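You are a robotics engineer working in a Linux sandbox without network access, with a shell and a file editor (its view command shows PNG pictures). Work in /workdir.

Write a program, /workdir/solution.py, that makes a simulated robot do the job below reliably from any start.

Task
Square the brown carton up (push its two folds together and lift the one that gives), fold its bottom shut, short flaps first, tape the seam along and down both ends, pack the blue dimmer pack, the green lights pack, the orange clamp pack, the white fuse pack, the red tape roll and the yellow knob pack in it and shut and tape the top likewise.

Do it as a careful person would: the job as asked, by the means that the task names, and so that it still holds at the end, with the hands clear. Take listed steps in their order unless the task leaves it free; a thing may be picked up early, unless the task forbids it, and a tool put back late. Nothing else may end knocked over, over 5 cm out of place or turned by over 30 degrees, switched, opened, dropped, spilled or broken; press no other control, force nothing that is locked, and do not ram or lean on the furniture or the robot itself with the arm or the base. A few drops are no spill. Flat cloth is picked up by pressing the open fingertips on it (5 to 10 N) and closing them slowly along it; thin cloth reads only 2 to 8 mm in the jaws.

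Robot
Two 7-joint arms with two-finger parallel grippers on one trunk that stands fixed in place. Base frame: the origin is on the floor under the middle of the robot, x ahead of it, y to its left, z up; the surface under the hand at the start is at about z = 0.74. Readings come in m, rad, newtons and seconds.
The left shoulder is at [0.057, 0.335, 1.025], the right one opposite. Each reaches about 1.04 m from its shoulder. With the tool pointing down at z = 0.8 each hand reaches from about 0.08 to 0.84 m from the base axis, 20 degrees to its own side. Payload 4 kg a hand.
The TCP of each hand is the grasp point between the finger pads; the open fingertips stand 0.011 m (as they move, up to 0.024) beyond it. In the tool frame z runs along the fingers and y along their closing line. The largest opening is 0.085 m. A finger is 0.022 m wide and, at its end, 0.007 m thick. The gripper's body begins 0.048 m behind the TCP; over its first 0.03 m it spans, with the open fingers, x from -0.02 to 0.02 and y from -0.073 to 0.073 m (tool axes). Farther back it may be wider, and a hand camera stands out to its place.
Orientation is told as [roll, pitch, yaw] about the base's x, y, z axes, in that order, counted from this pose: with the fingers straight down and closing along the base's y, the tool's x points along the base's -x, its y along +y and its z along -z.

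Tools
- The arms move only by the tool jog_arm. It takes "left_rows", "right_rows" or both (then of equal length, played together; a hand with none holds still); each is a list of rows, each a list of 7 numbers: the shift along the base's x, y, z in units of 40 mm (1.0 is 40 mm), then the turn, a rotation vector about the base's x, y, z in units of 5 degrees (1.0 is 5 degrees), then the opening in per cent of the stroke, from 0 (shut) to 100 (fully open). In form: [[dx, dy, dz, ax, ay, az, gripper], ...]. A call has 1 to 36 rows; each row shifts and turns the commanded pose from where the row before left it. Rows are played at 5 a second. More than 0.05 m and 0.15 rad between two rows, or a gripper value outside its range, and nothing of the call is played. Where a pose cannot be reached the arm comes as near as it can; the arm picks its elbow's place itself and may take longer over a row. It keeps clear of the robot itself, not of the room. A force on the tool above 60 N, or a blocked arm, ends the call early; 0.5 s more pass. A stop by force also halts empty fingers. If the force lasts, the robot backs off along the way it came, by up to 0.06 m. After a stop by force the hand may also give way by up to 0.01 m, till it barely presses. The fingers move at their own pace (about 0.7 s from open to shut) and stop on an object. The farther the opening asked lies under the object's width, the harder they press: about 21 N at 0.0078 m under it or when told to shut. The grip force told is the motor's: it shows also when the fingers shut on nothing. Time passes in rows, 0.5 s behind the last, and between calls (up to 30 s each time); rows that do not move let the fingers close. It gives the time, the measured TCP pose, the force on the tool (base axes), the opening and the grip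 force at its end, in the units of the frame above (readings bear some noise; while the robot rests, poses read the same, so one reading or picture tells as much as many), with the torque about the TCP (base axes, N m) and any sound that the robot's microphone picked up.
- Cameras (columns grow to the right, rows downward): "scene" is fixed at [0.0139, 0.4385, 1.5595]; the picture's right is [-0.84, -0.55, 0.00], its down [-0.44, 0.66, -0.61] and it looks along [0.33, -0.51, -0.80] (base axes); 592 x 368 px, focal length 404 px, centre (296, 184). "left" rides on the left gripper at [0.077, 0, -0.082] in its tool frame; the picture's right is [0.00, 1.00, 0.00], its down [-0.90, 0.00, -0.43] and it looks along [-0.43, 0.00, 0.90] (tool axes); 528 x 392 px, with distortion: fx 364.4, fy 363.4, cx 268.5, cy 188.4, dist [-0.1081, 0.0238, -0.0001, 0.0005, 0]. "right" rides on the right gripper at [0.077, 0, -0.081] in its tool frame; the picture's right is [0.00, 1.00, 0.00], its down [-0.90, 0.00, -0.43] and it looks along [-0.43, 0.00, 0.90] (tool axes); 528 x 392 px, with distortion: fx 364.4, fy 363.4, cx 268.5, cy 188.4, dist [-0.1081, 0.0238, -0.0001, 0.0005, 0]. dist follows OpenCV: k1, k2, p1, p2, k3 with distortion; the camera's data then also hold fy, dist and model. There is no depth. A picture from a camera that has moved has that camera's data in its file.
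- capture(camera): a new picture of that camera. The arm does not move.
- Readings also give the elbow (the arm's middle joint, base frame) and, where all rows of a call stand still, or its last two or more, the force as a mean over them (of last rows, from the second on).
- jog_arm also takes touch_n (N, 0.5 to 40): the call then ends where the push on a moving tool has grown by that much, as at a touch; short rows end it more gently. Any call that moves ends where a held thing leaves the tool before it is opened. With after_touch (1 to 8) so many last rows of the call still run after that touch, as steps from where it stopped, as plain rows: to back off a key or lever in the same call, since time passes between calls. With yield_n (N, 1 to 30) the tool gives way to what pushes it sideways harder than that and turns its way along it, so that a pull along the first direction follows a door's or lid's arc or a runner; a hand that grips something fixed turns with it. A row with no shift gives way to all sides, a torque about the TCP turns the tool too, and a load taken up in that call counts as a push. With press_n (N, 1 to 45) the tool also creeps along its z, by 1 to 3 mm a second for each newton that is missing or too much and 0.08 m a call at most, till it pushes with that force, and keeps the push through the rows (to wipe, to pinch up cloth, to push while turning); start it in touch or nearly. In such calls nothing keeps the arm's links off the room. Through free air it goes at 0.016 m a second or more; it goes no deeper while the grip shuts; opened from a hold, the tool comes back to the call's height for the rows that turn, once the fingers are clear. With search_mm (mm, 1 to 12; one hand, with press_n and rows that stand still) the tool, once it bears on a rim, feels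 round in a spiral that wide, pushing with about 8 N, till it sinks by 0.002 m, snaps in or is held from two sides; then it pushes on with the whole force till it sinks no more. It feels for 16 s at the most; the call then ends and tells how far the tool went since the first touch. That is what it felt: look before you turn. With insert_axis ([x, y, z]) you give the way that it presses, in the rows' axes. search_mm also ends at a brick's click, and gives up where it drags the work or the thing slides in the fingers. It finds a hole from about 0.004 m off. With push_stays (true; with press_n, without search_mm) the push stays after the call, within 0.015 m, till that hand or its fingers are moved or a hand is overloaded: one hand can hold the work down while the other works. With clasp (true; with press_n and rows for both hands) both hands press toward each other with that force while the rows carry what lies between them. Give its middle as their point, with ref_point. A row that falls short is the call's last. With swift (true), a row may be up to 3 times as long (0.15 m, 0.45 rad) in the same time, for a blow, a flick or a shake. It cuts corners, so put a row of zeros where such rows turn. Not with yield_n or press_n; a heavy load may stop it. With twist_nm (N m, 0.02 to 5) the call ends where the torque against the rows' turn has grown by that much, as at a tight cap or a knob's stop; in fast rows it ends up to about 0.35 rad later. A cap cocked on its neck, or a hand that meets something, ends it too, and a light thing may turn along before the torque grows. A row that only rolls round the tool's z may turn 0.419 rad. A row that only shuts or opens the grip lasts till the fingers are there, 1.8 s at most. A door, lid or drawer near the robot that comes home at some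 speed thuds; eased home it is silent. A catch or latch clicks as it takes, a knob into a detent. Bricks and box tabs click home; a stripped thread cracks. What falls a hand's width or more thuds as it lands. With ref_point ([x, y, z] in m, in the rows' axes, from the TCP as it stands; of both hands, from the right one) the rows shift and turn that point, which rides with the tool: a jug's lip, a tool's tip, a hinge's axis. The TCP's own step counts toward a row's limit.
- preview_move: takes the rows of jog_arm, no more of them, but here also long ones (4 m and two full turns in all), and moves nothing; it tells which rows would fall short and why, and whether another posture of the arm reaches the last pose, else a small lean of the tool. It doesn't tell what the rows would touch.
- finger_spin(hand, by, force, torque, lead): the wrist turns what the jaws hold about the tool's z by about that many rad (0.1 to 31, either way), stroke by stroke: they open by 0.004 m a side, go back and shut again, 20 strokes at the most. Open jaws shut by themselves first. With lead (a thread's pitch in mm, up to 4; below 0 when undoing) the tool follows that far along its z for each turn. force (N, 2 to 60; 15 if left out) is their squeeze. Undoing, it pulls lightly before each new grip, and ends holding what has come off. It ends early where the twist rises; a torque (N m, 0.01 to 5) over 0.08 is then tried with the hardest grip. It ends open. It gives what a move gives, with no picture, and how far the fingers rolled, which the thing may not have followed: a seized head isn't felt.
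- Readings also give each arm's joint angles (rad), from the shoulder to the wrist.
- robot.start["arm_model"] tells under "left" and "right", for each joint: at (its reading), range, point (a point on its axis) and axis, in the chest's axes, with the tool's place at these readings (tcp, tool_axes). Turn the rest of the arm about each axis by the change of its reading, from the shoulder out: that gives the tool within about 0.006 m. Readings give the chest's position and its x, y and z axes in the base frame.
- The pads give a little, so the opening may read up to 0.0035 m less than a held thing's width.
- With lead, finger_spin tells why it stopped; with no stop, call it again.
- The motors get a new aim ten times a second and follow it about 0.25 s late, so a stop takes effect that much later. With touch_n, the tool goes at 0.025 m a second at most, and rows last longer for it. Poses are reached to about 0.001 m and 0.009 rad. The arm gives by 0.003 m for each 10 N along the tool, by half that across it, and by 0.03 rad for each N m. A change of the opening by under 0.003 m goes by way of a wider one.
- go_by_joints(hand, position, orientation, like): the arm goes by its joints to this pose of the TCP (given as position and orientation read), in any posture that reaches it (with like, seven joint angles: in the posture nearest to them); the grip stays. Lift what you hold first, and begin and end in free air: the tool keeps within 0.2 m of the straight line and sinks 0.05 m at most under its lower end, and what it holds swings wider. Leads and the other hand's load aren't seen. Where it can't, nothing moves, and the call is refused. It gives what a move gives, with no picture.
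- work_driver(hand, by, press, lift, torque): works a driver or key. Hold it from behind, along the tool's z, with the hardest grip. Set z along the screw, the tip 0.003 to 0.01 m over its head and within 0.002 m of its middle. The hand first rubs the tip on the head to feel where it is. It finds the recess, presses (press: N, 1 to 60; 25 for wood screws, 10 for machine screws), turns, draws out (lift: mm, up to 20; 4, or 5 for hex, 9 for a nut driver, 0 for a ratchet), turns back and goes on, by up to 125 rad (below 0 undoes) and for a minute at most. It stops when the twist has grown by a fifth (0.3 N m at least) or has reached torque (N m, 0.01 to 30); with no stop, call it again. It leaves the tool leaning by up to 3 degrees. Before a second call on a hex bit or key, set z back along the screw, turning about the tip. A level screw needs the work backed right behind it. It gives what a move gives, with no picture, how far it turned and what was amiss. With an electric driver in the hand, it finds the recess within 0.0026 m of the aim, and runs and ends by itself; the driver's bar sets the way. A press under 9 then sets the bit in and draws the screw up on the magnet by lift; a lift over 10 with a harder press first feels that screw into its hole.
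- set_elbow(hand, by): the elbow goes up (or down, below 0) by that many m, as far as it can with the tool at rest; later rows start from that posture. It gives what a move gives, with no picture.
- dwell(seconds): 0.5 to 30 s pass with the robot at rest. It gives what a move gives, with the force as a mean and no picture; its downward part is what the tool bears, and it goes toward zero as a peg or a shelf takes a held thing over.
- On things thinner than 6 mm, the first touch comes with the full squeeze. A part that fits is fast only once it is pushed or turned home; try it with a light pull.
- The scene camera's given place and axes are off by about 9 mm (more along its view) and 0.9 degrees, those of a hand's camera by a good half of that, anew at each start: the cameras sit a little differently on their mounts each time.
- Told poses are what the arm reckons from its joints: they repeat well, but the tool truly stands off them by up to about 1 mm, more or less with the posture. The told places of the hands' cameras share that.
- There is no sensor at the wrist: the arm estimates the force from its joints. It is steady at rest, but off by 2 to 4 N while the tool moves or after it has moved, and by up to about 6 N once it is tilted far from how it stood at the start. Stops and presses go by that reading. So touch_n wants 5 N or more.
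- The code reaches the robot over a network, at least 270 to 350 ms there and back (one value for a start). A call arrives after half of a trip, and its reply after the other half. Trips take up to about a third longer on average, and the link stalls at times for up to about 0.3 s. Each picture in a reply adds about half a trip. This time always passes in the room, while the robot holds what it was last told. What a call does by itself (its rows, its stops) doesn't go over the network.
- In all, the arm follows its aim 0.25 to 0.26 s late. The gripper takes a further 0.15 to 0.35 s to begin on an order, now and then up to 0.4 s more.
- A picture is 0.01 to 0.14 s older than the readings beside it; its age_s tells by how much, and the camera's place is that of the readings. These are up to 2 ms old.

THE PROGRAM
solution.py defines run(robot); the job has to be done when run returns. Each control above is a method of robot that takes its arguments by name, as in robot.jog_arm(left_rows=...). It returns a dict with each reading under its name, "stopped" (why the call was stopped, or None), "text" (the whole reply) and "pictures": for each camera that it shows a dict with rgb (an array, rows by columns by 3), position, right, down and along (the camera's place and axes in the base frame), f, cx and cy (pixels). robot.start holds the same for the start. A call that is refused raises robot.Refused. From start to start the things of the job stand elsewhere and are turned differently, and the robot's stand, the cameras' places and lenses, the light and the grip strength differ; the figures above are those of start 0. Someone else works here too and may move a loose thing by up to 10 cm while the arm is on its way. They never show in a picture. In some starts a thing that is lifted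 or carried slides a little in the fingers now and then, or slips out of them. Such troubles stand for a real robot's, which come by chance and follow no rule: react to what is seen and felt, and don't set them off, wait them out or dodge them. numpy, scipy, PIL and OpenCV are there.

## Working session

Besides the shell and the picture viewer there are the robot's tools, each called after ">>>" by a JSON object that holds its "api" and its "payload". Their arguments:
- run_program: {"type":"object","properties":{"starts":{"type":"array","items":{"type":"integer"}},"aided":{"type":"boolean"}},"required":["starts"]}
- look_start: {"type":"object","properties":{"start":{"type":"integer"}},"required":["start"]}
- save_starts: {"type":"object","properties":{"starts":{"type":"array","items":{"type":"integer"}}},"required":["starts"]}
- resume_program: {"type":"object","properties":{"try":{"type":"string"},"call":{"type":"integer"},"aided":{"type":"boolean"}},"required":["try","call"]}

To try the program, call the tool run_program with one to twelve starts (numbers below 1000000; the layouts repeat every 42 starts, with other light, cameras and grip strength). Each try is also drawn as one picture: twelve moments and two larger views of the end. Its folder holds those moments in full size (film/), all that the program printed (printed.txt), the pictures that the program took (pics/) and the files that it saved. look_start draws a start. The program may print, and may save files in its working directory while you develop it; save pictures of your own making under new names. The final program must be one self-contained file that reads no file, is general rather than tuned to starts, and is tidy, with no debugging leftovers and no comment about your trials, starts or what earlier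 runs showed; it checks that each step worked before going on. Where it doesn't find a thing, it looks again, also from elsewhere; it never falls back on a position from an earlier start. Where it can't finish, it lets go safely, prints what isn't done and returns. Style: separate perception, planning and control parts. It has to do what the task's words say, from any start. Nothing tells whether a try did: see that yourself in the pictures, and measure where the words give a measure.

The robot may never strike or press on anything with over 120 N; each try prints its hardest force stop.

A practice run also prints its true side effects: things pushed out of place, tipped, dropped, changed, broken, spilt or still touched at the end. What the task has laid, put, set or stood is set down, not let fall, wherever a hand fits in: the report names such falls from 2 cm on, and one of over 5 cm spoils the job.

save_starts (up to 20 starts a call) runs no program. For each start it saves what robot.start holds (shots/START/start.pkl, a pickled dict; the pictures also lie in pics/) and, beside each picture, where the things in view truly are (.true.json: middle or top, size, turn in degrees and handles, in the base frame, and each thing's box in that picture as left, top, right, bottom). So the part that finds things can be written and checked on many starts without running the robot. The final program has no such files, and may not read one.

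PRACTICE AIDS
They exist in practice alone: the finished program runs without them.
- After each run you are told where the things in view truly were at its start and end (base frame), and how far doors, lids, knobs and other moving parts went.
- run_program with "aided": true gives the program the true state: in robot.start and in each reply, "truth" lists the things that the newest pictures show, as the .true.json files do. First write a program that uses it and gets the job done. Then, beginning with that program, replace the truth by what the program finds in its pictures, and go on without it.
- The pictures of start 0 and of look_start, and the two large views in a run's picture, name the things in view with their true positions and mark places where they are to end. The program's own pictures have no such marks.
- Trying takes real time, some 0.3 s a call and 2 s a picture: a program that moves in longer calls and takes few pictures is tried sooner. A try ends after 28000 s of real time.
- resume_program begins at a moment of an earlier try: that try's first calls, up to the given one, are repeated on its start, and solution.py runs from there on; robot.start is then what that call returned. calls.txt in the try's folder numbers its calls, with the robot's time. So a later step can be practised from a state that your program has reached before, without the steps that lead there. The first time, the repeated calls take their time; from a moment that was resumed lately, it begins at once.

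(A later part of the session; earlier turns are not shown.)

View /workdir/tmp/allpics.png

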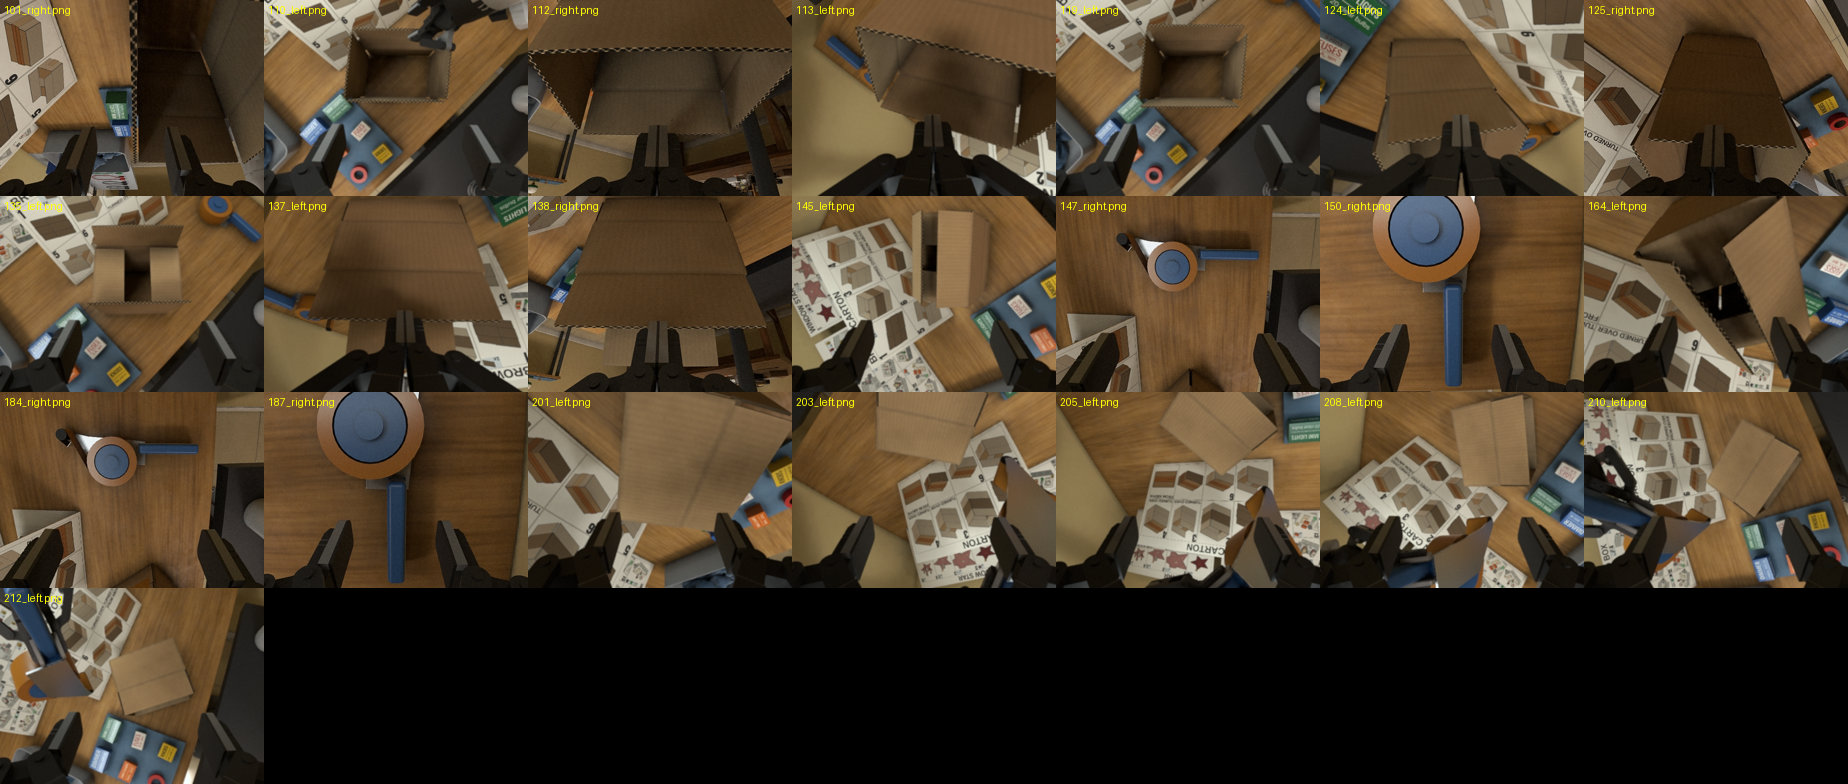

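```bash
cd /workdir && cat src/b_planning.py
```

```text
# ---------------------------------------------------------------- planning

# Balls that cover the hand (x, y, z in the tool frame, radius): wrist, cameras, links, fingertips.
HAND_BALLS = np.array([
    (0, 0, -0.25, 0.046), (0, 0, -0.18, 0.046), (0, 0, -0.11, 0.046), (-0.035, 0, -0.09, 0.025),
    (0.05, 0.02, -0.17, 0.03), (0.05, -0.02, -0.17, 0.03), (0.075, 0, -0.09, 0.027),
    (0, 0.042, -0.055, 0.026), (0, -0.042, -0.055, 0.026), (0, 0.03, 0, 0.016), (0, -0.03, 0, 0.016)])
UPPER_ARM = ((0.1, 0.06), (0.25, 0.06), (0.42, 0.056), (0.6, 0.052), (0.8, 0.056), (1.0, 0.062))   # share, radius
FOREARM = ((0.25, 0.052), (0.5, 0.048), (0.75, 0.048), (1.0, 0.052))
ARM = slice(0, len(UPPER_ARM) + len(FOREARM) + 1)       # links and wrist among an arm's balls
HAND = slice(ARM.stop, None)
NO_LOAD = np.zeros((0, 4))
BARRED = 100.0                                          # cost of a plan that can't be carried out

GOOD = 1.0                                              # cost below which no better plan is sought
DETOUR = vec(1, 1, 0.5, 1, 0.5, 1, 0.5)                 # how far each joint may stray on a detour
SWINGS = ((0, 0, 0), (0.1, 0, 0), (0.1, 0.1, 0), (0.05, 0.04, 8), (0.16, 0, 30), (0.16, 0.04, 30))    # lift, sink, detours tried
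LOST = 0.04                                             # miss (m, rad) at which an arm has lost its path

# How a hand gets to a way's start: through the poses `lead`, then by its joints through `postures`.
Plan = namedtuple('Plan', 'cost way lead postures lead_balls work_balls')


class Way:
    """One way to do a move with one hand: named stages of poses, from free air on.

    `then` holds the ways that follow it, each after the elbow has been set anew; `goal` is where it leaves its thing.
    """

    def __init__(self, cost=0.0, then=(), goal=None, **stages):
        self.cost, self.then, self.goal = cost, then, goal
        self.stages = {name: np.reshape(poses, (-1, 4, 4)) for name, poses in stages.items()}
        self.path = np.concatenate(list(self.stages.values()))

    def __getitem__(self, stage):
        return self.stages[stage]

    def at(self, pose):
        """This way, laid out in a thing's own frame, for that thing at `pose`."""
        return Way(self.cost, [way.at(pose) for way in self.then], **{n: pose @ s for n, s in self.stages.items()})


def placed(ways, pose):
    return {hand: [way.at(pose) for way in ways[hand]] for hand in ways}


def shortfall(value, wanted, least, scale):
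    """Cost of a margin that is smaller than wanted."""
    return np.maximum(0, wanted - value) / scale + BARRED * (value < least)


def awkward(q):
    """Cost of ending in a posture from which other moves are hard to reach: shoulder wound up, wrist bent backward."""
    return 2 * np.maximum(0, np.abs(q[:, 0]) - 1.5) + 2.5 * (q[:, 5] < 0)


def wrists(path):
    return path[:, :3, 3] - 0.3095 * path[:, :3, 2]


def arm_balls(shoulder, elbow, wrist, p, R, load):
    """Balls (x, y, z, radius) that cover an arm, its hand at the places p with the axes R, and its load."""
    links = [a + (b - a) * share for a, b, link in ((shoulder, elbow, UPPER_ARM), (elbow, wrist, FOREARM))
             for share, _ in link]
    hand = np.vstack([HAND_BALLS, load])
    centres = np.concatenate([np.stack(links, 1), p[:, None] + hand[:, :3] @ R.transpose(0, 2, 1)], 1)
    radii = np.concatenate([[r for _, r in UPPER_ARM + FOREARM], hand[:, 3]])
    return np.concatenate([centres, np.broadcast_to(radii[:, None], (len(p), len(radii), 1))], 2)


class Chain:
    """Kinematics of one arm, for many joint vectors at once."""

    def __init__(self, model, chest):
        self.home = np.array(model['at'])
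        self.limits = np.array(model['range'])
        self.points = np.array(model['point']) + chest
        self.axes = np.array([unit(np.array(a)) for a in model['axis']])
        u, _, vt = np.linalg.svd(np.array(model['tool_axes']).T)
        self.tool = frame(np.array(model['tcp']) + chest, u @ vt)
        self.skew = np.array([np.cross(np.eye(3), a) for a in self.axes])
        self.shoulder = self.points[1]
        self.upper, self.fore = norm(self.points[3] - self.points[1]), norm(self.points[5] - self.points[3])

    def forward(self, q):
        """Tool places, tool axes, joint places and joint axes."""
        d = (q - self.home)[..., None, None]
        turns = np.eye(3) + np.sin(d) * self.skew + (1 - np.cos(d)) * (self.skew @ self.skew)
        R, t = np.broadcast_to(np.eye(3), (len(q), 3, 3)), np.zeros((len(q), 3))
        joints, axes = np.empty((2, len(q), 7, 3))
        for i in range(7):
            joints[:, i], axes[:, i] = R @ self.points[i] + t, R @ self.axes[i]
            R = R @ turns[:, i]
            t = joints[:, i] - R @ self.points[i]
        return R @ place(self.tool) + t, R @ self.tool[:3, :3], joints, axes

    def step(self, q, goal, damping=1e-5):
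        """One least-squares step toward the goal, and the miss before it."""
        p, R, joints, axes = self.forward(q)
        J = np.concatenate([np.cross(axes, p[:, None] - joints), axes], 2)
        miss = np.hstack([place(goal) - p, Rotation.from_matrix(goal[:3, :3] @ R.transpose(0, 2, 1)).as_rotvec()])
        dq = (J @ np.linalg.solve(J.transpose(0, 2, 1) @ J + damping * np.eye(6), miss[..., None]))[..., 0]
        return q + dq / np.maximum(1, 2 * np.abs(dq).max(1, keepdims=True)), np.abs(miss).max(1)

    def margin(self, q):
        return np.minimum(q - self.limits[:, 0], self.limits[:, 1] - q).min(-1)

    def reaches(self, path):
        """A quick test: does the wrist stay within the arm's span?"""
        span = norm(wrists(np.asarray(path)) - self.shoulder, axis=1)
        return span.min() > 0.252 and span.max() < 0.728

    def elbows(self, path, swivels):
        """Where the elbow is along the path, turned from its highest place by each of the swivels."""
        line = wrists(path) - self.shoulder
        span = norm(line, axis=1, keepdims=True)
        line = line / span
        up = EZ - line * line[:, 2:]
        up /= norm(up, axis=1, keepdims=True)
        foot = (self.upper ** 2 - self.fore ** 2 + span ** 2) / (2 * span)
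        out = cos(swivels)[:, None, None] * up + sin(swivels)[:, None, None] * np.cross(line, up)
        return self.shoulder + line * foot + out * np.sqrt(self.upper ** 2 - foot ** 2)

    def elbow_choices(self, q, pose):
        """For each posture, those that come of raising or lowering the elbow with the tool at rest; and by how much."""
        way = np.repeat((1, -1), len(q))[:, None]
        postures = [np.vstack([q, q])]
        for _ in range(12):
            p, _, joints, axes = self.forward(postures[-1])
            free = np.linalg.svd(np.concatenate([np.cross(axes, p[:, None] - joints), axes], 2))[0][:, :, -1]
            rise = (np.cross(axes[:, :3], joints[:, 3:4] - joints[:, :3])[..., 2] * free[:, :3]).sum(1, keepdims=True)
            moved = self.step(postures[-1] + 0.16 * way * np.sign(rise) * free, pose)[0]
            postures.append(np.where((self.margin(moved)[:, None] > 0.08) & (np.abs(rise) > 0.012), moved, postures[-1]))
        postures = np.concatenate(np.split(np.stack(postures, 1)[:, ::2], 2), 1)
        heights = self.forward(postures.reshape(-1, 7))[2][:, 3, 2].reshape(len(q), -1)
        return postures, heights - heights[:, :1]

    def postures(self, goal, tries=120):
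        q = np.random.default_rng(0).uniform(*self.limits.T, (tries, 7))
        for i in range(20):
            q, miss = self.step(q, goal, 1e-3 if i < 15 else 1e-5)
        q = wrap(q, 2 * np.pi)
        return q[(miss < 1e-3) & (self.margin(q) > 0.06)]

    def track(self, q, path):
        """Joint angles along the path from each start q, as the arm's own control finds them."""
        course, worst = [], np.zeros(len(q))
        for goal in path:
            q, _ = self.step(q, goal)
            q, miss = self.step(q, goal)
            course.append(q)
            worst = np.maximum(worst, miss)
        return np.stack(course, 1), worst

    def balls(self, q, load=NO_LOAD):
        """Balls (x, y, z, radius) that cover the arm and its load; q may have any leading shape."""
        p, R, joints, _ = self.forward(q.reshape(-1, 7))
        balls = arm_balls(joints[:, 1], joints[:, 3], joints[:, 5], p, R, load)
        return balls.reshape(*q.shape[:-1], -1, 4)


def ball_gap(a, b):
    """Smallest gap between two sets of balls (last but one axis)."""
    d = norm(a[..., :, None, :3] - b[..., None, :, :3], axis=-1) - a[..., :, None, 3] - b[..., None, :, 3]
    return d.min((-1, -2))


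def apart(a, b):
    """Cost of two arms coming so near to each other."""
    return shortfall(np.min(ball_gap(a, b)), 0.045, 0.008, 0.025)


class Room:
    """What the arms must keep clear of: the robot's stand, the table, the wall, the unseen air above, named blocks."""

    def __init__(self):
        self.front_x, self.wall_y = 0.2, -0.68
        self.blocks = {}

    def put(self, name, pose, size):
        self.blocks[name] = inverse(pose), np.asarray(size) / 2

    def drop(self, name):
        self.blocks.pop(name, None)

    def gap(self, balls, but=()):
        p = balls[..., :3]
        x, y, z = np.moveaxis(p, -1, 0)
        gaps = [y - self.wall_y, np.hypot(x + 0.05, y) - 0.04, np.maximum(0.6 - x, 1.45 - z),
                np.hypot(np.hypot(x - 0.06, np.abs(y) - 0.33), np.maximum(z - 0.96, 0)) - 0.05]
        if 'table' not in but:
            gaps.append(z - TABLE_Z)
        for name, (into, half) in self.blocks.items():
            if name not in but:
                out = np.abs(apply(into, p)) - half
                gaps.append(norm(np.maximum(out, 0), axis=-1) + np.minimum(out.max(-1), 0))
        return np.minimum.reduce(gaps) - balls[..., 3]


class Planner:
    """Chooses among ways to do a move, and finds the postures and approaches for it."""

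    def __init__(self, start, room):
        self.room = room
        self.chains = {h: Chain(start['arm_model'][h], np.array(start['chest position'])) for h in HANDS}

    def margins(self, balls, joint_margin, touches):
        """What has to stay large along a course: (margin, wanted, least, scale of its cost)."""
        hand = (0.035, 0.008, 0.02) if touches is None else (0.015, -0.004, 0.015)
        return [(self.room.gap(balls[:, :, 2:ARM.stop]).min(2), 0.06, 0.015, 0.03),
                (self.room.gap(balls[:, :, HAND], touches or ()).min(2), *hand),
                (ball_gap(balls[:, :, :len(UPPER_ARM)], balls[:, :, HAND]), 0.05, 0.015, 0.02),
                (joint_margin, 0.25, 0.05, 0.12)]

    def rate(self, hand, course, load, touches=None):
        """Cost of each joint course, and its balls.

        `touches` names what the hand works on. Without it the course leads through the air,
        and it is enough that no margin gets smaller than it is at the course's ends.
        """
        chain = self.chains[hand]
        balls = chain.balls(course, load)
        margins = self.margins(balls, chain.margin(course), touches)
        if touches is None:
            ends = [np.minimum(m[:, 0], np.maximum(m[:, -1], 0)) for m, *_ in margins]
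            margins = [(m, np.minimum(wanted, end), np.minimum(least, end - 0.15 * scale), scale)
                       for end, (m, wanted, least, scale) in zip(ends, margins)]
        cost = sum(shortfall(m.min(1), *limits) for m, *limits in margins)
        if course.shape[1] > 1:
            cost += shortfall(-np.abs(np.diff(course, axis=1)).max((1, 2)), -0.3, -0.9, 0.15)
        return cost, balls

    def rate_work(self, hand, q, way, path, load, touches):
        """Cost of doing a way, whose fine path is given, from each posture q; and the balls along that path."""
        chain = self.chains[hand]
        course, miss = chain.track(q, path)
        cost, balls = self.rate(hand, course, load, touches)
        cost += way.cost + BARRED * (miss > LOST) + awkward(course[:, -1])
        if way.then:
            cost[np.argsort(cost)[10:]] = BARRED
            hopeful = cost < BARRED
            q = course[hopeful, -1]
            for sequel in way.then if hopeful.any() else ():
                more, _, q = self.rate_sequel(hand, q, sequel, load, touches)
                cost[hopeful] += more
        return cost, balls

    def rate_sequel(self, hand, q, way, load, touches):
        """For each posture: the cost of a way after the best change of the elbow's height, that change, the last posture."""
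        chain = self.chains[hand]
        postures, rises = chain.elbow_choices(q, way.path[0])
        course, miss = chain.track(postures.reshape(-1, 7), refine(way.path)[0])
        cost = (self.rate(hand, course, load, touches)[0] + BARRED * (miss > LOST)).reshape(rises.shape)
        cost += np.abs(rises) + shortfall(-np.abs(rises), -0.045, -0.09, 0.015)     # the elbow may not go far
        best = np.arange(len(q)), cost.argmin(1)
        return cost[best], rises[best], course[:, -1].reshape(postures.shape)[best]

    def ease(self, hand, way, load, touches):
        """A quick guess at a way's cost, for an arm that has the best of a few elbow places at each pose."""
        chain, path = self.chains[hand], np.concatenate([part.path for part in (way, *way.then)])
        if not chain.reaches(path):
            return BARRED
        swivels = np.arange(-40, 61, 20) * -SIDE[hand]
        elbow, poses = chain.elbows(path, swivels).reshape(-1, 3), np.tile(path, (len(swivels), 1, 1))
        wrist = wrists(poses)
        balls = arm_balls(chain.shoulder, elbow, wrist, poses[:, :3, 3], poses[:, :3, :3], load)
        bend = np.arccos(np.clip(((wrist - elbow) * poses[:, :3, 2]).sum(1) / chain.fore, -1, 1))
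        spare = np.minimum(chain.limits[5, 1] - bend, 8 * (0.735 - norm(wrist - chain.shoulder, axis=1)))
        cost = sum(shortfall(m, *limits) for m, *limits in self.margins(balls[:, None], spare[:, None], touches))
        return way.cost + (cost.reshape(len(swivels), -1) + np.abs(swivels)[:, None] / 400).min(0).max()

    def ease_of(self, ways, touches, load=NO_LOAD):
        """The same for a move: each hand takes its easiest way."""
        return sum(min(self.ease(hand, way, load, touches) for way in ways[hand]) for hand in ways)

    def rate_pair(self, ways, touches, loads):
        """Cost of a two-handed move from the best postures, however these are reached."""
        fine, options = iter(refine(*(way.path for h in HANDS for way in ways[h]))), []
        for h in HANDS:
            starts = [(self.chains[h].postures(path[0]), way, path) for way, path in zip(ways[h], fine) if self.chains[h].reaches(path)]
            rated = [self.rate_work(h, *start, loads[h], touches) for start in starts if len(start[0])]
            if not rated:
                return BARRED
            options.append([np.concatenate([part[i][np.argsort(part[0])[:4]] for part in rated]) for i in (0, 1)])
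        (left, left_balls), (right, right_balls) = options
        return min(a + b + apart(A, B) for a, A in zip(left, left_balls) for b, B in zip(right, right_balls))

    def squeeze(self, poses, touches):
        """Cost of how near a hand comes to things at these poses."""
        balls = np.concatenate([np.column_stack([apply(pose, HAND_BALLS[:, :3]), HAND_BALLS[:, 3]]) for pose in poses])
        return shortfall(self.room.gap(balls, touches).min(), 0.02, -0.006, 0.012)

    def crowding(self, pose, opening, touches):
        """Cost of how near the open fingertips come to things."""
        balls = [(*apply(pose, (x, side * (opening / 2 + radius), tip_depth(opening) - back)), radius)
                 for x in (-0.008, 0, 0.008) for side in (-1, 1) for back, radius in ((0.004, 0.004), (0.02, 0.006))]
        return shortfall(self.room.gap(np.array(balls), touches).min(), 0.008, 0.001, 0.004)

    def leads(self, hand, start, goal):
        """Ways through the air from one pose to another: straight, over, or back toward the arm's own side."""
        twist = np.degrees(turn_between(start, goal)[2])
        home = vec(0.36, 0.22 * SIDE[hand], 1.12)
        for extra in (0, -360 * np.sign(twist)) if abs(twist) > 80 else (0,):
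            for lift, pull in ((0, 0), (0.09, 0), (0.05, 0.45), (0.1, 0.8)):
                vias = [blend(start, goal, share) for share in (0.25, 0.5, 0.75)]
                yield [frame(place(M) + EZ * lift + (home - place(M)) * pull, rz(extra * (i + 1) / 4) @ M[:3, :3])
                       for i, M in enumerate(vias)] + [goal] if extra or lift else [goal]

    def direct_plans(self, hand, q0, start, way, path, load, touches):
        """Plans that go through the air to the start of a fine path in the posture the arm has."""
        chain, found = self.chains[hand], []
        for lead in self.leads(hand, start, path[0]):
            fine, = refine([start] + lead)
            if chain.reaches(fine[1:]):
                course, miss = chain.track(q0[None], fine)
                lead_cost, lead_balls = self.rate(hand, course, load)
                if miss[0] > LOST or lead_cost[0] > BARRED:
                    continue
                work_cost, work_balls = self.rate_work(hand, course[:, -1], way, path, load, touches)
                cost = lead_cost[0] + work_cost[0] + 0.012 * len(fine)
                found.append(Plan(cost, way, lead, [], lead_balls[0], work_balls[0]))
                if cost < GOOD:
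                    break
        return found

    def swung_plans(self, hand, q0, start, way, path, load, touches, other=None):
        """Plans that swing the arm by its joints into another posture for the path, if need be round the `other` arm."""
        chain, found = self.chains[hand], []
        postures = chain.postures(path[0])
        if not len(postures):
            return found
        work_cost, work_balls = self.rate_work(hand, postures, way, path, load, touches)
        work_cost += 0.3 + 0.25 * np.abs(postures - q0).max(1)
        keep = np.array([i for i in np.argsort(work_cost)[:12] if work_cost[i] < BARRED], int)
        for lift, sink, detours in SWINGS if len(keep) else ():
            up, down = refine([start, raised(start, lift)])[0], refine([path[0], raised(path[0], sink)])[0]
            (before, miss_up), (after, miss_down) = chain.track(q0[None], up), chain.track(postures[keep], down)
            i, after, miss_down = (np.repeat(a, max(detours, 1), 0) for a in (keep, after, miss_down))
            first, last = np.repeat(before[:, -1:], len(i), 0), after[:, -1:]
            via = (first + last) / 2 + np.random.default_rng(0).normal(0, 0.45 * bool(detours), first.shape) * DETOUR
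            if detours:     # some come in from their own side
                via[::2] = last[::2] + 0.3 * (via - (first + last) / 2)[::2] - 0.7 * np.eye(7)[0]
            swings = [a + (b - a) * np.linspace(0, 1, 12)[:, None] for a, b in ((first, via), (via, last))]
            course = np.concatenate([np.repeat(before, len(i), 0), *swings, after[:, ::-1]], 1)
            cost, balls = self.rate(hand, course, load)
            cost += work_cost[i] + BARRED * (np.maximum(miss_up, miss_down) > LOST) + lift + sink + 0.5 * bool(detours)
            for j in np.flatnonzero(cost < BARRED) if other is not None else ():
                cost[j] += apart(balls[j], other)
            found += [Plan(cost[j], way, up[-1:] if lift else [], [via[j, 0], last[j, 0]] if detours else [last[j, 0]],
                           balls[j], work_balls[i[j]]) for j in np.argsort(cost)[:6]]
            if cost.min() < (BARRED if detours else work_cost.min() + 0.4):
                break
        return found

    def choose(self, arms, ways, touches):
        """The best of the ways for one hand or both: (cost, [(hand, plan), ...] in the order to approach)."""
        ways = {h: [way for way in ways[h] if self.chains[h].reaches(way.path)] for h in ways}
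        if not all(ways.values()):
            return BARRED, None
        fine = iter(refine(*(way.path for h in ways for way in ways[h])))
        ways = {h: [(way, next(fine)) for way in ways[h]] for h in ways}
        now = {h: self.chains[h].balls(arms.joints(h), arms.load[h]) for h in HANDS}
        plans, best = {h: [] for h in ways}, (BARRED, None)

        for effort in ('direct', 'swung', 'swung round'):
            others = {h: plans[h][0].work_balls[0] if plans.get(h) else now[h] for h in HANDS}
            for h in ways:
                search = {'direct': self.direct_plans, 'swung': self.swung_plans,
                          'swung round': functools.partial(self.swung_plans, other=others[OTHER[h]])}[effort]
                found = [plan for way, path in ways[h]
                         for plan in cheapest(search(h, arms.joints(h), arms.aim[h], way, path, arms.load[h], touches), 6)]
                plans[h] = cheapest(plans[h], 14) + cheapest(found, 14)
            best = best_order(plans, now, best)
            if best[0] < (GOOD * len(ways) if effort == 'direct' else BARRED):
                break
        return best


def cheapest(plans, count):
    return sorted((plan for plan in plans if plan.cost < BARRED), key=lambda plan: plan.cost)[:count]


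def best_order(plans, now, best):
    """The plans, one for each hand, and their order, that keep the arms apart and cost least, if less than `best`."""
    for chosen in itertools.product(*plans.values()):
        cost = sum(plan.cost for plan in chosen)
        for order in itertools.permutations(zip(plans, chosen)) if cost < best[0] else ():
            (first, a), (_, b) = order[0], order[-1]
            clash = apart(a.lead_balls, now[OTHER[first]])
            if len(order) == 2:
                clash += apart(b.lead_balls, a.work_balls[0]) + apart(a.work_balls, b.work_balls)
            else:
                clash += apart(a.work_balls, now[OTHER[first]])
            if cost + clash < best[0]:
                best = (cost + clash, order)
    return best
```

```bash
cd /workdir && cat dry.sh; ls runs | grep -E "start(73|115|31|157)$"; cat src/d_control.py
```

```text
#!/bin/bash
cd /workdir/tmp/w; OMP_NUM_THREADS=1 OPENBLAS_NUM_THREADS=1 python3 -u ../../dev/mock.py "$@" | cut -c1-${W:-200} | grep -v "\] lag\|\] push\|\] 0$\|\] \[\]"
055_start73
076_start115

# ---------------------------------------------------------------- control

class Arms:
    """The two arms: queues rows for them, plays the rows and keeps the latest readings."""

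    ROW_TIME = 0.2
    ROWS_A_CALL = 36

    def __init__(self, robot, planner):
        self.robot, self.planner, self.read = robot, planner, robot.start
        self.aim = {h: self.pose(h) for h in HANDS}         # where the queued rows end
        self.opening = {h: STROKE for h in HANDS}
        self.load = {h: NO_LOAD for h in HANDS}
        self.holding = {}                                   # for each hand that holds something: its width
        self.last_held = frame()                            # where a hand was when it last ceased to hold something
        self.queue, self.heard = [], []

    def call(self, name, **arguments):
        reply = getattr(self.robot, name)(**arguments)
        for sounds in re.findall(r'heard: (.*)', reply['text']):
            self.heard += sounds.split(', ')
        if 'left_position' in reply:
            self.read = reply
        return reply

    def check_hold(self):
        for hand, width in list(self.holding.items()):
            if abs(self.width(hand) - width) > min(0.007, 0.6 * width):
                self.forget_queue()
                self.let_go(hand)
                raise Lost(f'the {hand} hand has lost its hold')

    def forget_queue(self):
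        self.queue, self.aim = [], {h: self.pose(h) for h in HANDS}

    def let_go(self, hand):
        if self.holding.pop(hand, None):
            self.last_held = self.pose(hand)
        self.load[hand] = NO_LOAD

    def pose(self, hand):
        turn = Rotation.from_euler('xyz', self.read[hand + '_orientation']).as_matrix()
        return frame(self.read[hand + '_position'], turn @ DOWN)

    def joints(self, hand):
        return np.array(self.read[hand + '_joint angles'])

    def force(self, hand):
        return np.array(self.read[hand + '_ft_force'])

    def width(self, hand):
        return self.read[hand + '_width']

    def squeeze(self, axis):
        """How hard the hands push toward each other along an axis that points to the left one."""
        return (self.force('left') - self.force('right')) @ axis / 2

    def lag(self, hand, point):
        """How far a point of the tool frame is held back from its aim."""
        return apply(self.aim[hand], point) - apply(self.pose(hand), point)

    def picture(self, camera):
        return self.call('capture', camera=camera)['pictures'][camera]

    def add(self, paths, speed=0.24, turn=0.74, opening=None):
        """Queue a path (or one pose) for each of the hands named, to be played together."""
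        self.opening.update(opening or {})
        paths = {h: np.reshape(path, (-1, 4, 4)) for h, path in paths.items()}
        for i in range(max(map(len, paths.values()))):
            goal = {h: path[min(i, len(path) - 1)] for h, path in paths.items()}
            n = max(pieces(self.aim[h], goal[h], speed * self.ROW_TIME, turn * self.ROW_TIME) for h in goal)
            for j in range(n):
                poses = {h: blend(self.aim[h], goal[h], (j + 1) / n) for h in goal}
                self.queue.append((dict(self.aim) if j == 0 else {**self.queue[-1][0], **self.queue[-1][1]},
                                   poses, dict(self.opening)))
            self.aim.update(goal)
        return self

    def follow(self, ways, stage, speed=0.24, turn=0.74, opening=None):
        """Queue one stage of each hand's way; with `opening`, all these hands take it."""
        return self.add({h: way[stage] for h, way in ways.items()}, speed, turn,
                        None if opening is None else dict.fromkeys(ways, opening))

    def pause(self, hands, rows, opening=None):
        """Queue rows that stand still."""
        return self.add({h: [self.aim[h]] * rows for h in hands}, opening=None if opening is None else dict.fromkeys(hands, opening))

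    def play(self, **options):
        """Play the queue. Returns whether it ended early at a touch."""
        queue, self.queue = self.queue, []
        while queue:
            part, queue = queue[:self.ROWS_A_CALL], queue[self.ROWS_A_CALL:]
            hands = [h for h in HANDS if any(h in poses for _, poses, _ in part)]
            rows = {h + '_rows': [self.row(before[h], poses.get(h, before[h]), opening[h])
                                  for before, poses, opening in part] for h in hands}
            stop = self.call('jog_arm', **rows, **options)['stopped']
            self.check_hold()
            if not stop:
                continue
            goal, row = dict(self.aim), re.search(r'row (\d+)', stop)
            self.aim = {h: self.pose(h) for h in HANDS}
            if 'touch_n' in options and 'as much as was asked' in stop:
                return True
            if 'left the tool' not in stop or not row:
                raise Trouble('an arm was stopped: ' + stop)
            left_over = part[int(row.group(1)) - 1:] + queue        # a pushing hand came free: go on
            before, poses, opening = left_over[0]
            self.add({**before, **poses}, opening=opening)
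            queue, self.queue = self.queue + left_over[1:], []
            self.aim, self.opening = goal, dict(left_over[-1][2])
        return False

    @staticmethod
    def row(before, after, opening):
        step, turn = (place(after) - place(before)) / 0.04, np.degrees(turn_between(before, after)) / 5
        return [*map(float, step), *map(float, turn), float(np.clip(100 * opening / STROKE, 0, 100))]

    def move(self, paths, speed=0.24, turn=0.74, opening=None, **options):
        return self.add(paths, speed, turn, opening).play(**options)

    def swing(self, hand, postures):
        """Go straight through joint space to each of the postures. Returns whether the robot let it."""
        self.play()
        for goal in postures:
            start = self.joints(hand)
            steps = np.linspace(start, goal, int(np.abs(goal - start).max() / 1.1) + 2)
            for before, q in zip(steps, steps[1:]):
                if not (self.go_to(hand, q) or self.go_to(hand, (before + q) / 2) and self.go_to(hand, q)):
                    return False
        return True

    def go_to(self, hand, q):
        p, R, _, _ = self.planner.chains[hand].forward(q[None])
        angles = Rotation.from_matrix(R[0] @ DOWN).as_euler('xyz')
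        try:
            stop = self.call('go_by_joints', hand=hand, position=p[0].tolist(), orientation=angles.tolist(), like=q.tolist())['stopped']
        except self.robot.Refused:
            return False
        self.aim[hand] = self.pose(hand)
        self.check_hold()
        if stop:
            raise Trouble('an arm was stopped: ' + stop)
        return True

    def set_elbow_for(self, hand, way, touches):
        """With the tool at rest, put the elbow where it is best for a way that goes on from here."""
        self.play()
        for enough in (0.003, 0.025, 0.025):
            _, (rise,), _ = self.planner.rate_sequel(hand, self.joints(hand)[None], way, self.load[hand], touches)
            if abs(rise) <= enough:
                break
            self.call('set_elbow', hand=hand, by=float(rise))

    def grasp(self, hand, width, opening=0):
        """Shut the fingers on something that is `width` wide."""
        self.pause([hand], 1, opening).play()
        self.holding[hand] = width
        self.check_hold()

    def release(self, hand, opening):
        self.play()
        self.let_go(hand)
        self.pause([hand], 1, opening).play()

    def draw_back(self):
        """Give up what was planned, and take the hands off the work: backward first, then up."""
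        self.forget_queue()
        backs = {h: self.aim[h] @ frame((0, 0, -0.04)) for h in HANDS if place(self.aim[h])[2] < TABLE_Z + 0.3}
        if backs:
            self.move({h: [back, raised(back, 0.08)] for h, back in backs.items()}, 0.1)

    def approach(self, moves, touches=(), opening=None):
        """Choose among moves, and among their ways, and go to the start. Returns each hand's way, or None."""
        self.play()
        cost, order = BARRED, None
        for move in moves if isinstance(moves, list) else [moves]:
            cost, order = min((cost, order), self.planner.choose(self, move, touches), key=lambda pair: pair[0])
            if cost < GOOD * len(move):
                break
        if order is None:
            return None
        plans = dict(order)
        if opening is not None:
            self.opening.update({h: opening[h] if isinstance(opening, dict) else opening for h in plans})
        if len(order) == 2 and not any(plan.postures for plan in plans.values()) and \
                ball_gap(plans['left'].lead_balls[:, None], plans['right'].lead_balls).min() > 0.04:
            self.add({h: refine([self.aim[h]] + plan.lead, step=0.047, turn=0.146)[0][1:] for h, plan in order})
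        else:
            for hand, plan in order:
                if plan.lead:
                    self.add({hand: plan.lead})
                if plan.postures:
                    if not self.swing(hand, plan.postures):
                        return None
                    self.add({hand: plan.way.path[0]})
        self.play()
        self.aim.update({h: self.pose(h) for h in plans})
        return {h: plan.way for h, plan in order}
```

```bash
cd /workdir && for d in $(ls -d runs/*start73 runs/*start115 2>/dev/null); do echo == $d; grep -n -i -E "elbow|half|along|room|wall|station" $d/printed.txt | cut -c1-330 | head -20; done; grep -n "def taping" -A62 src/c_moves.py; cat runs/079_start283/pics/164_left.json | head -c 900
```

```text
== runs/055_start73
== runs/076_start115
252:def taping():
253-    """Roll up the far end, along the seam and down the near end, and tilt the blade into the tape."""
254-    def at(*marks):
255-        return [frame((x, 0, TOP + z), ry(pitch) @ rx(90)) @ GUN_GRIP for x, z, pitch in marks]
256-
257-    out, on = END + ROLLER, ROLLER - 0.004
258-    middle = Way(along=at((0.03, on, 86), (0, on, 74), (-0.03, on - 0.002, 62), (-0.06, on - 0.004, 50), (-0.09, on - 0.006, 38)))
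259-    near = Way(corner=at((-0.09, on - 0.006, 38), (0.002 - END, on, 37), (-out, on + 0.003, 37), (-out - 0.009, 0.002, 37),
260-                         (-out - 0.008, -0.014, 37)),
261-               press=at((0.008 - out, -0.014, 37)), leg=at((0.008 - out, -0.046, 37)),
262-               cut=at((0.008 - out, -0.046, 55), (0.008 - out, -0.046, 61)),
263-               leave=at((-out - 0.012, -0.044, 58), (-out - 0.025, -0.036, 66), (-out - 0.03, -0.01, 70)))
264-    return {'right': [Way(then=(middle, near), hover=at((out + 0.015, 0.08, 68)),
265-                          beside=at((out + 0.018, 0.03, 74), (out + 0.018, -0.015, 86), (out + 0.015, -0.048, 86)),
266-                          press=at((out - 0.014, -0.048, 86)), leg=at((out - 0.014, -0.01, 86)),
267-                          corner=at((out - 0.005, 0.004, 86), (END + 0.003, ROLLER, 86), (END - 0.006, on + 0.003, 86), (END - 0.016, on, 86)),
268-                          along=at((0.03, on, 86)))]}
269-
270-
271-def starting_tape():
272-    """The left hand holds the flaps down while the right one begins to tape."""
273-    move = taping()
274-    rest = len(move['right'][0].path) - 1
275-    return {'left': [Way(way.cost, hover=way['hover'], press=[way['press'][0]] * rest) for way in straddling()['left']], **move}
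276-
277-
278-def tilted_gun(grip, angle):
279-    """The hand's pose when it keeps its pitch while the gun, held by `grip`, turns about its nose on the table."""
280-    return frame(GUN_NOSE + ry(angle) @ (place(grip) - GUN_NOSE), GUN_PICK[:3, :3])
281-
282-
283-def taking_gun():
284-    """Lift the handle with a light grip, so that the gun swivels till the handle's end rests against the palm."""
285-    swivel = [tilted_gun(GUN_PICK, a) for a in np.linspace(0, GUN_SWIVEL, 5)[1:]]
286-    return {'right': [Way(hover=raised(GUN_PICK, 0.12), above=raised(GUN_PICK, 0.03), grip=GUN_PICK, swivel=swivel,
287-                          lift=raised(swivel[-1], 0.13))]}
288-
289-
290-def drawing_gun(start, goal):
291-    """Draw the gun by its handle over the table; one move for each hand."""
292-    course = [raised(blend(start, goal, share), 0.004) for share in np.linspace(0, 1, 4)]
293-    grips = [frame(place(GUN_PICK), rx(roll) @ ry(pitch) @ rz(turn) @ DOWN)
294-             for roll, pitch, turn in itertools.product((0, -12, 12), (0, -20, 20), (0, 180))]
295-    return [{hand: [Way(1 + 20 * grip[2, 1] ** 2, hover=raised(start @ grip, 0.12), above=raised(start @ grip, 0.03), grip=start @ grip,
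296-                        draw=course @ grip, land=goal @ grip, clear=raised(goal @ grip, 0.12)) for grip in grips]} for hand in ('right', 'left')]
297-
298-
299-def setting_down(lower):
300-    """Set a held thing down through these poses of the hand."""
301-    return Way(hover=raised(lower[0], 0.1), above=raised(lower[0], 0.01), lower=lower, clear=raised(lower[-1], 0.12))
302-
303-
304-def laying_gun():
305-    return setting_down([tilted_gun(GUN_GRIP, a) for a in np.linspace(GUN_SWIVEL, 0.6, 5)])
306-
307-
308-def good_grip(good):
309-    """The hand on a good, across its width; it leans so that it keeps clear of the carton's end."""
310-    _, width, height = good.size
311-    pitch = np.interp(abs(good.along), (0.02, 0.021, 0.045, 0.062), (-12, 12, 12, 20))
312-    grip = with_point((0, 0, height / 2 - min(0.022, height - 0.006)), ry(pitch) @ rz(180) @ DOWN,
313-                      (FINGER * np.sign(pitch), 0, tip_depth(width)))
314-    grip[0, 3] = 0.012 * sin(pitch)
{"position": [0.3018, -0.1443, 1.0538], "right": [-0.393, 0.9196, 0.0031], "down": [0.6975, 0.2959, 0.6525], "along": [0.5992, 0.2586, -0.7578], "f": 364.4, "cx": 268.5, "cy": 188.4, "fy": 363.4, "dist": [-0.1081, 0.0238, -0.0001, 0.0005, 0], "model": "radial", "age_s": 0.023}
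```

>>> {"api": "save_starts", "payload": {"starts": [283]}}

```text
shots/283: start.pkl, pics/000_scene.true.json, pics/000_right.true.json, pics/000_left.true.json
```

```bash
cd /workdir && cat runs/076_start115/printed.txt | cut -c1-260 | head -120; cat dev/mock.py | head -150; cat src/*dev* 2>/dev/null | head -60; ls src dev
```

```text
"""Kinematics-only stand-in for the robot: checks that plans exist and rows are legal."""
import os,sys,pickle,json,numpy as np
from scipy.spatial.transform import Rotation as Rot
sys.path.insert(0,'/workdir/dev'); from layouts import things
class Refused(Exception): pass
class Mock:
    offline=True; Refused=Refused
    def __init__(s,S,n):
        s.S=S; s.start=pickle.load(open(f'/workdir/shots/{n%42}/start.pkl','rb'))
        s.start['truth']=things(n)
        s.k={h:S['Chain'](s.start['arm_model'][h],np.array(s.start['chest position'])) for h in S['HANDS']}
        s.q={h:np.array(s.start[h+'_joint angles']) for h in s.k}; s.t=0; s.w={h:0.085 for h in s.k}
        s.cmd={h:s.pose(h) for h in s.k}
    def pose(s,h):
        p,R,_,_=s.k[h].forward(s.q[h][None]); return s.S['frame'](p[0],R[0])
    def reply(s):
        r=dict(stopped=None,text='t:',t=s.t,pictures={c:None for c in ('left','right','scene')})
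        for h in s.k:
            M=s.pose(h); r[h+'_position']=M[:3,3].tolist(); r[h+'_orientation']=Rot.from_matrix(M[:3,:3]@s.S['DOWN']).as_euler('xyz').tolist()
            r[h+'_joint angles']=s.q[h].tolist(); r[h+'_ft_force']=[0,0,0]; r[h+'_wrist_torque']=[0,0,0]; r[h+'_width']=s.w[h]; r[h+'_grasp_force']=0
        return r
    def jog_arm(s,left_rows=None,right_rows=None,**k):
        n=0
        for h,rows in (('left',left_rows),('right',right_rows)):
            worst=0;mg=9
            for r in rows or ():
                d=np.array(r[:3])*0.04; a=np.radians(r[3:6])*5
                assert np.linalg.norm(d)<=0.0501 and np.linalg.norm(a)<=0.1501,r
                s.cmd[h]=s.S['frame'](s.cmd[h][:3,3]+d,Rot.from_rotvec(a).as_matrix()@s.cmd[h][:3,:3])
                c,m=s.k[h].track(s.q[h][None],[s.cmd[h]]); s.q[h]=c[0,0]; worst=max(worst,m[0]); mg=min(mg,s.k[h].margin(s.q[h])); s.w[h]=r[6]*0.00085
            if worst>0.02 or mg<0.03: print('  MOCK',h,'miss %.3f margin %.2f'%(worst,mg))
            n=max(n,len(rows or ()))
        s.t+=n*0.2+0.9; return s.reply()
    def go_by_joints(s,hand,position,orientation,like):
        s.q[hand]=np.array(like); s.cmd[hand]=s.S['frame'](position,Rot.from_euler('xyz',orientation).as_matrix()@s.S['DOWN']); s.t+=3.2; return s.reply()
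    def capture(s,camera): s.t+=0.5; return s.reply()
    def dwell(s,seconds): s.t+=seconds; return s.reply()
    def set_elbow(s,hand,by):
        c,r=s.k[hand].elbow_choices(s.q[hand][None],s.cmd[hand]); s.q[hand]=c[0,np.abs(r[0]-by).argmin()]; s.t+=3; return s.reply()
if __name__=='__main__':
    for n in sys.argv[1:]:
        S={}; exec(compile(open(os.environ.get('SOL','/workdir/solution.py')).read(),'solution.py','exec'),S); print('=====',n); S['run'](Mock(S,int(n)))
dev:
base.py
cam.py
ck.py
data.py
drop.py
e1.py
e2.py
e3.py
e4.py
e5.py
gun.py
kin.py
layouts.py
lib.py
log.py
looks.py
mk.sh
mock.py
off.py
off2.py
pics.py
pv.py
shove.py
show.sh
stub.py
x0.py
x1.py
x10.py
x11.py
x12.py
x13.py
x14.py
x15.py
x2.py
x3.py
x4.py
x5.py
x6.py
x7.py
x8.py
x9.py

src:
a_geometry.py
b_planning.py
c_moves.py
d_control.py
e1_pictures.py
e2_models.py
e3_seeing.py
f_steps.py
z_debug.py
```

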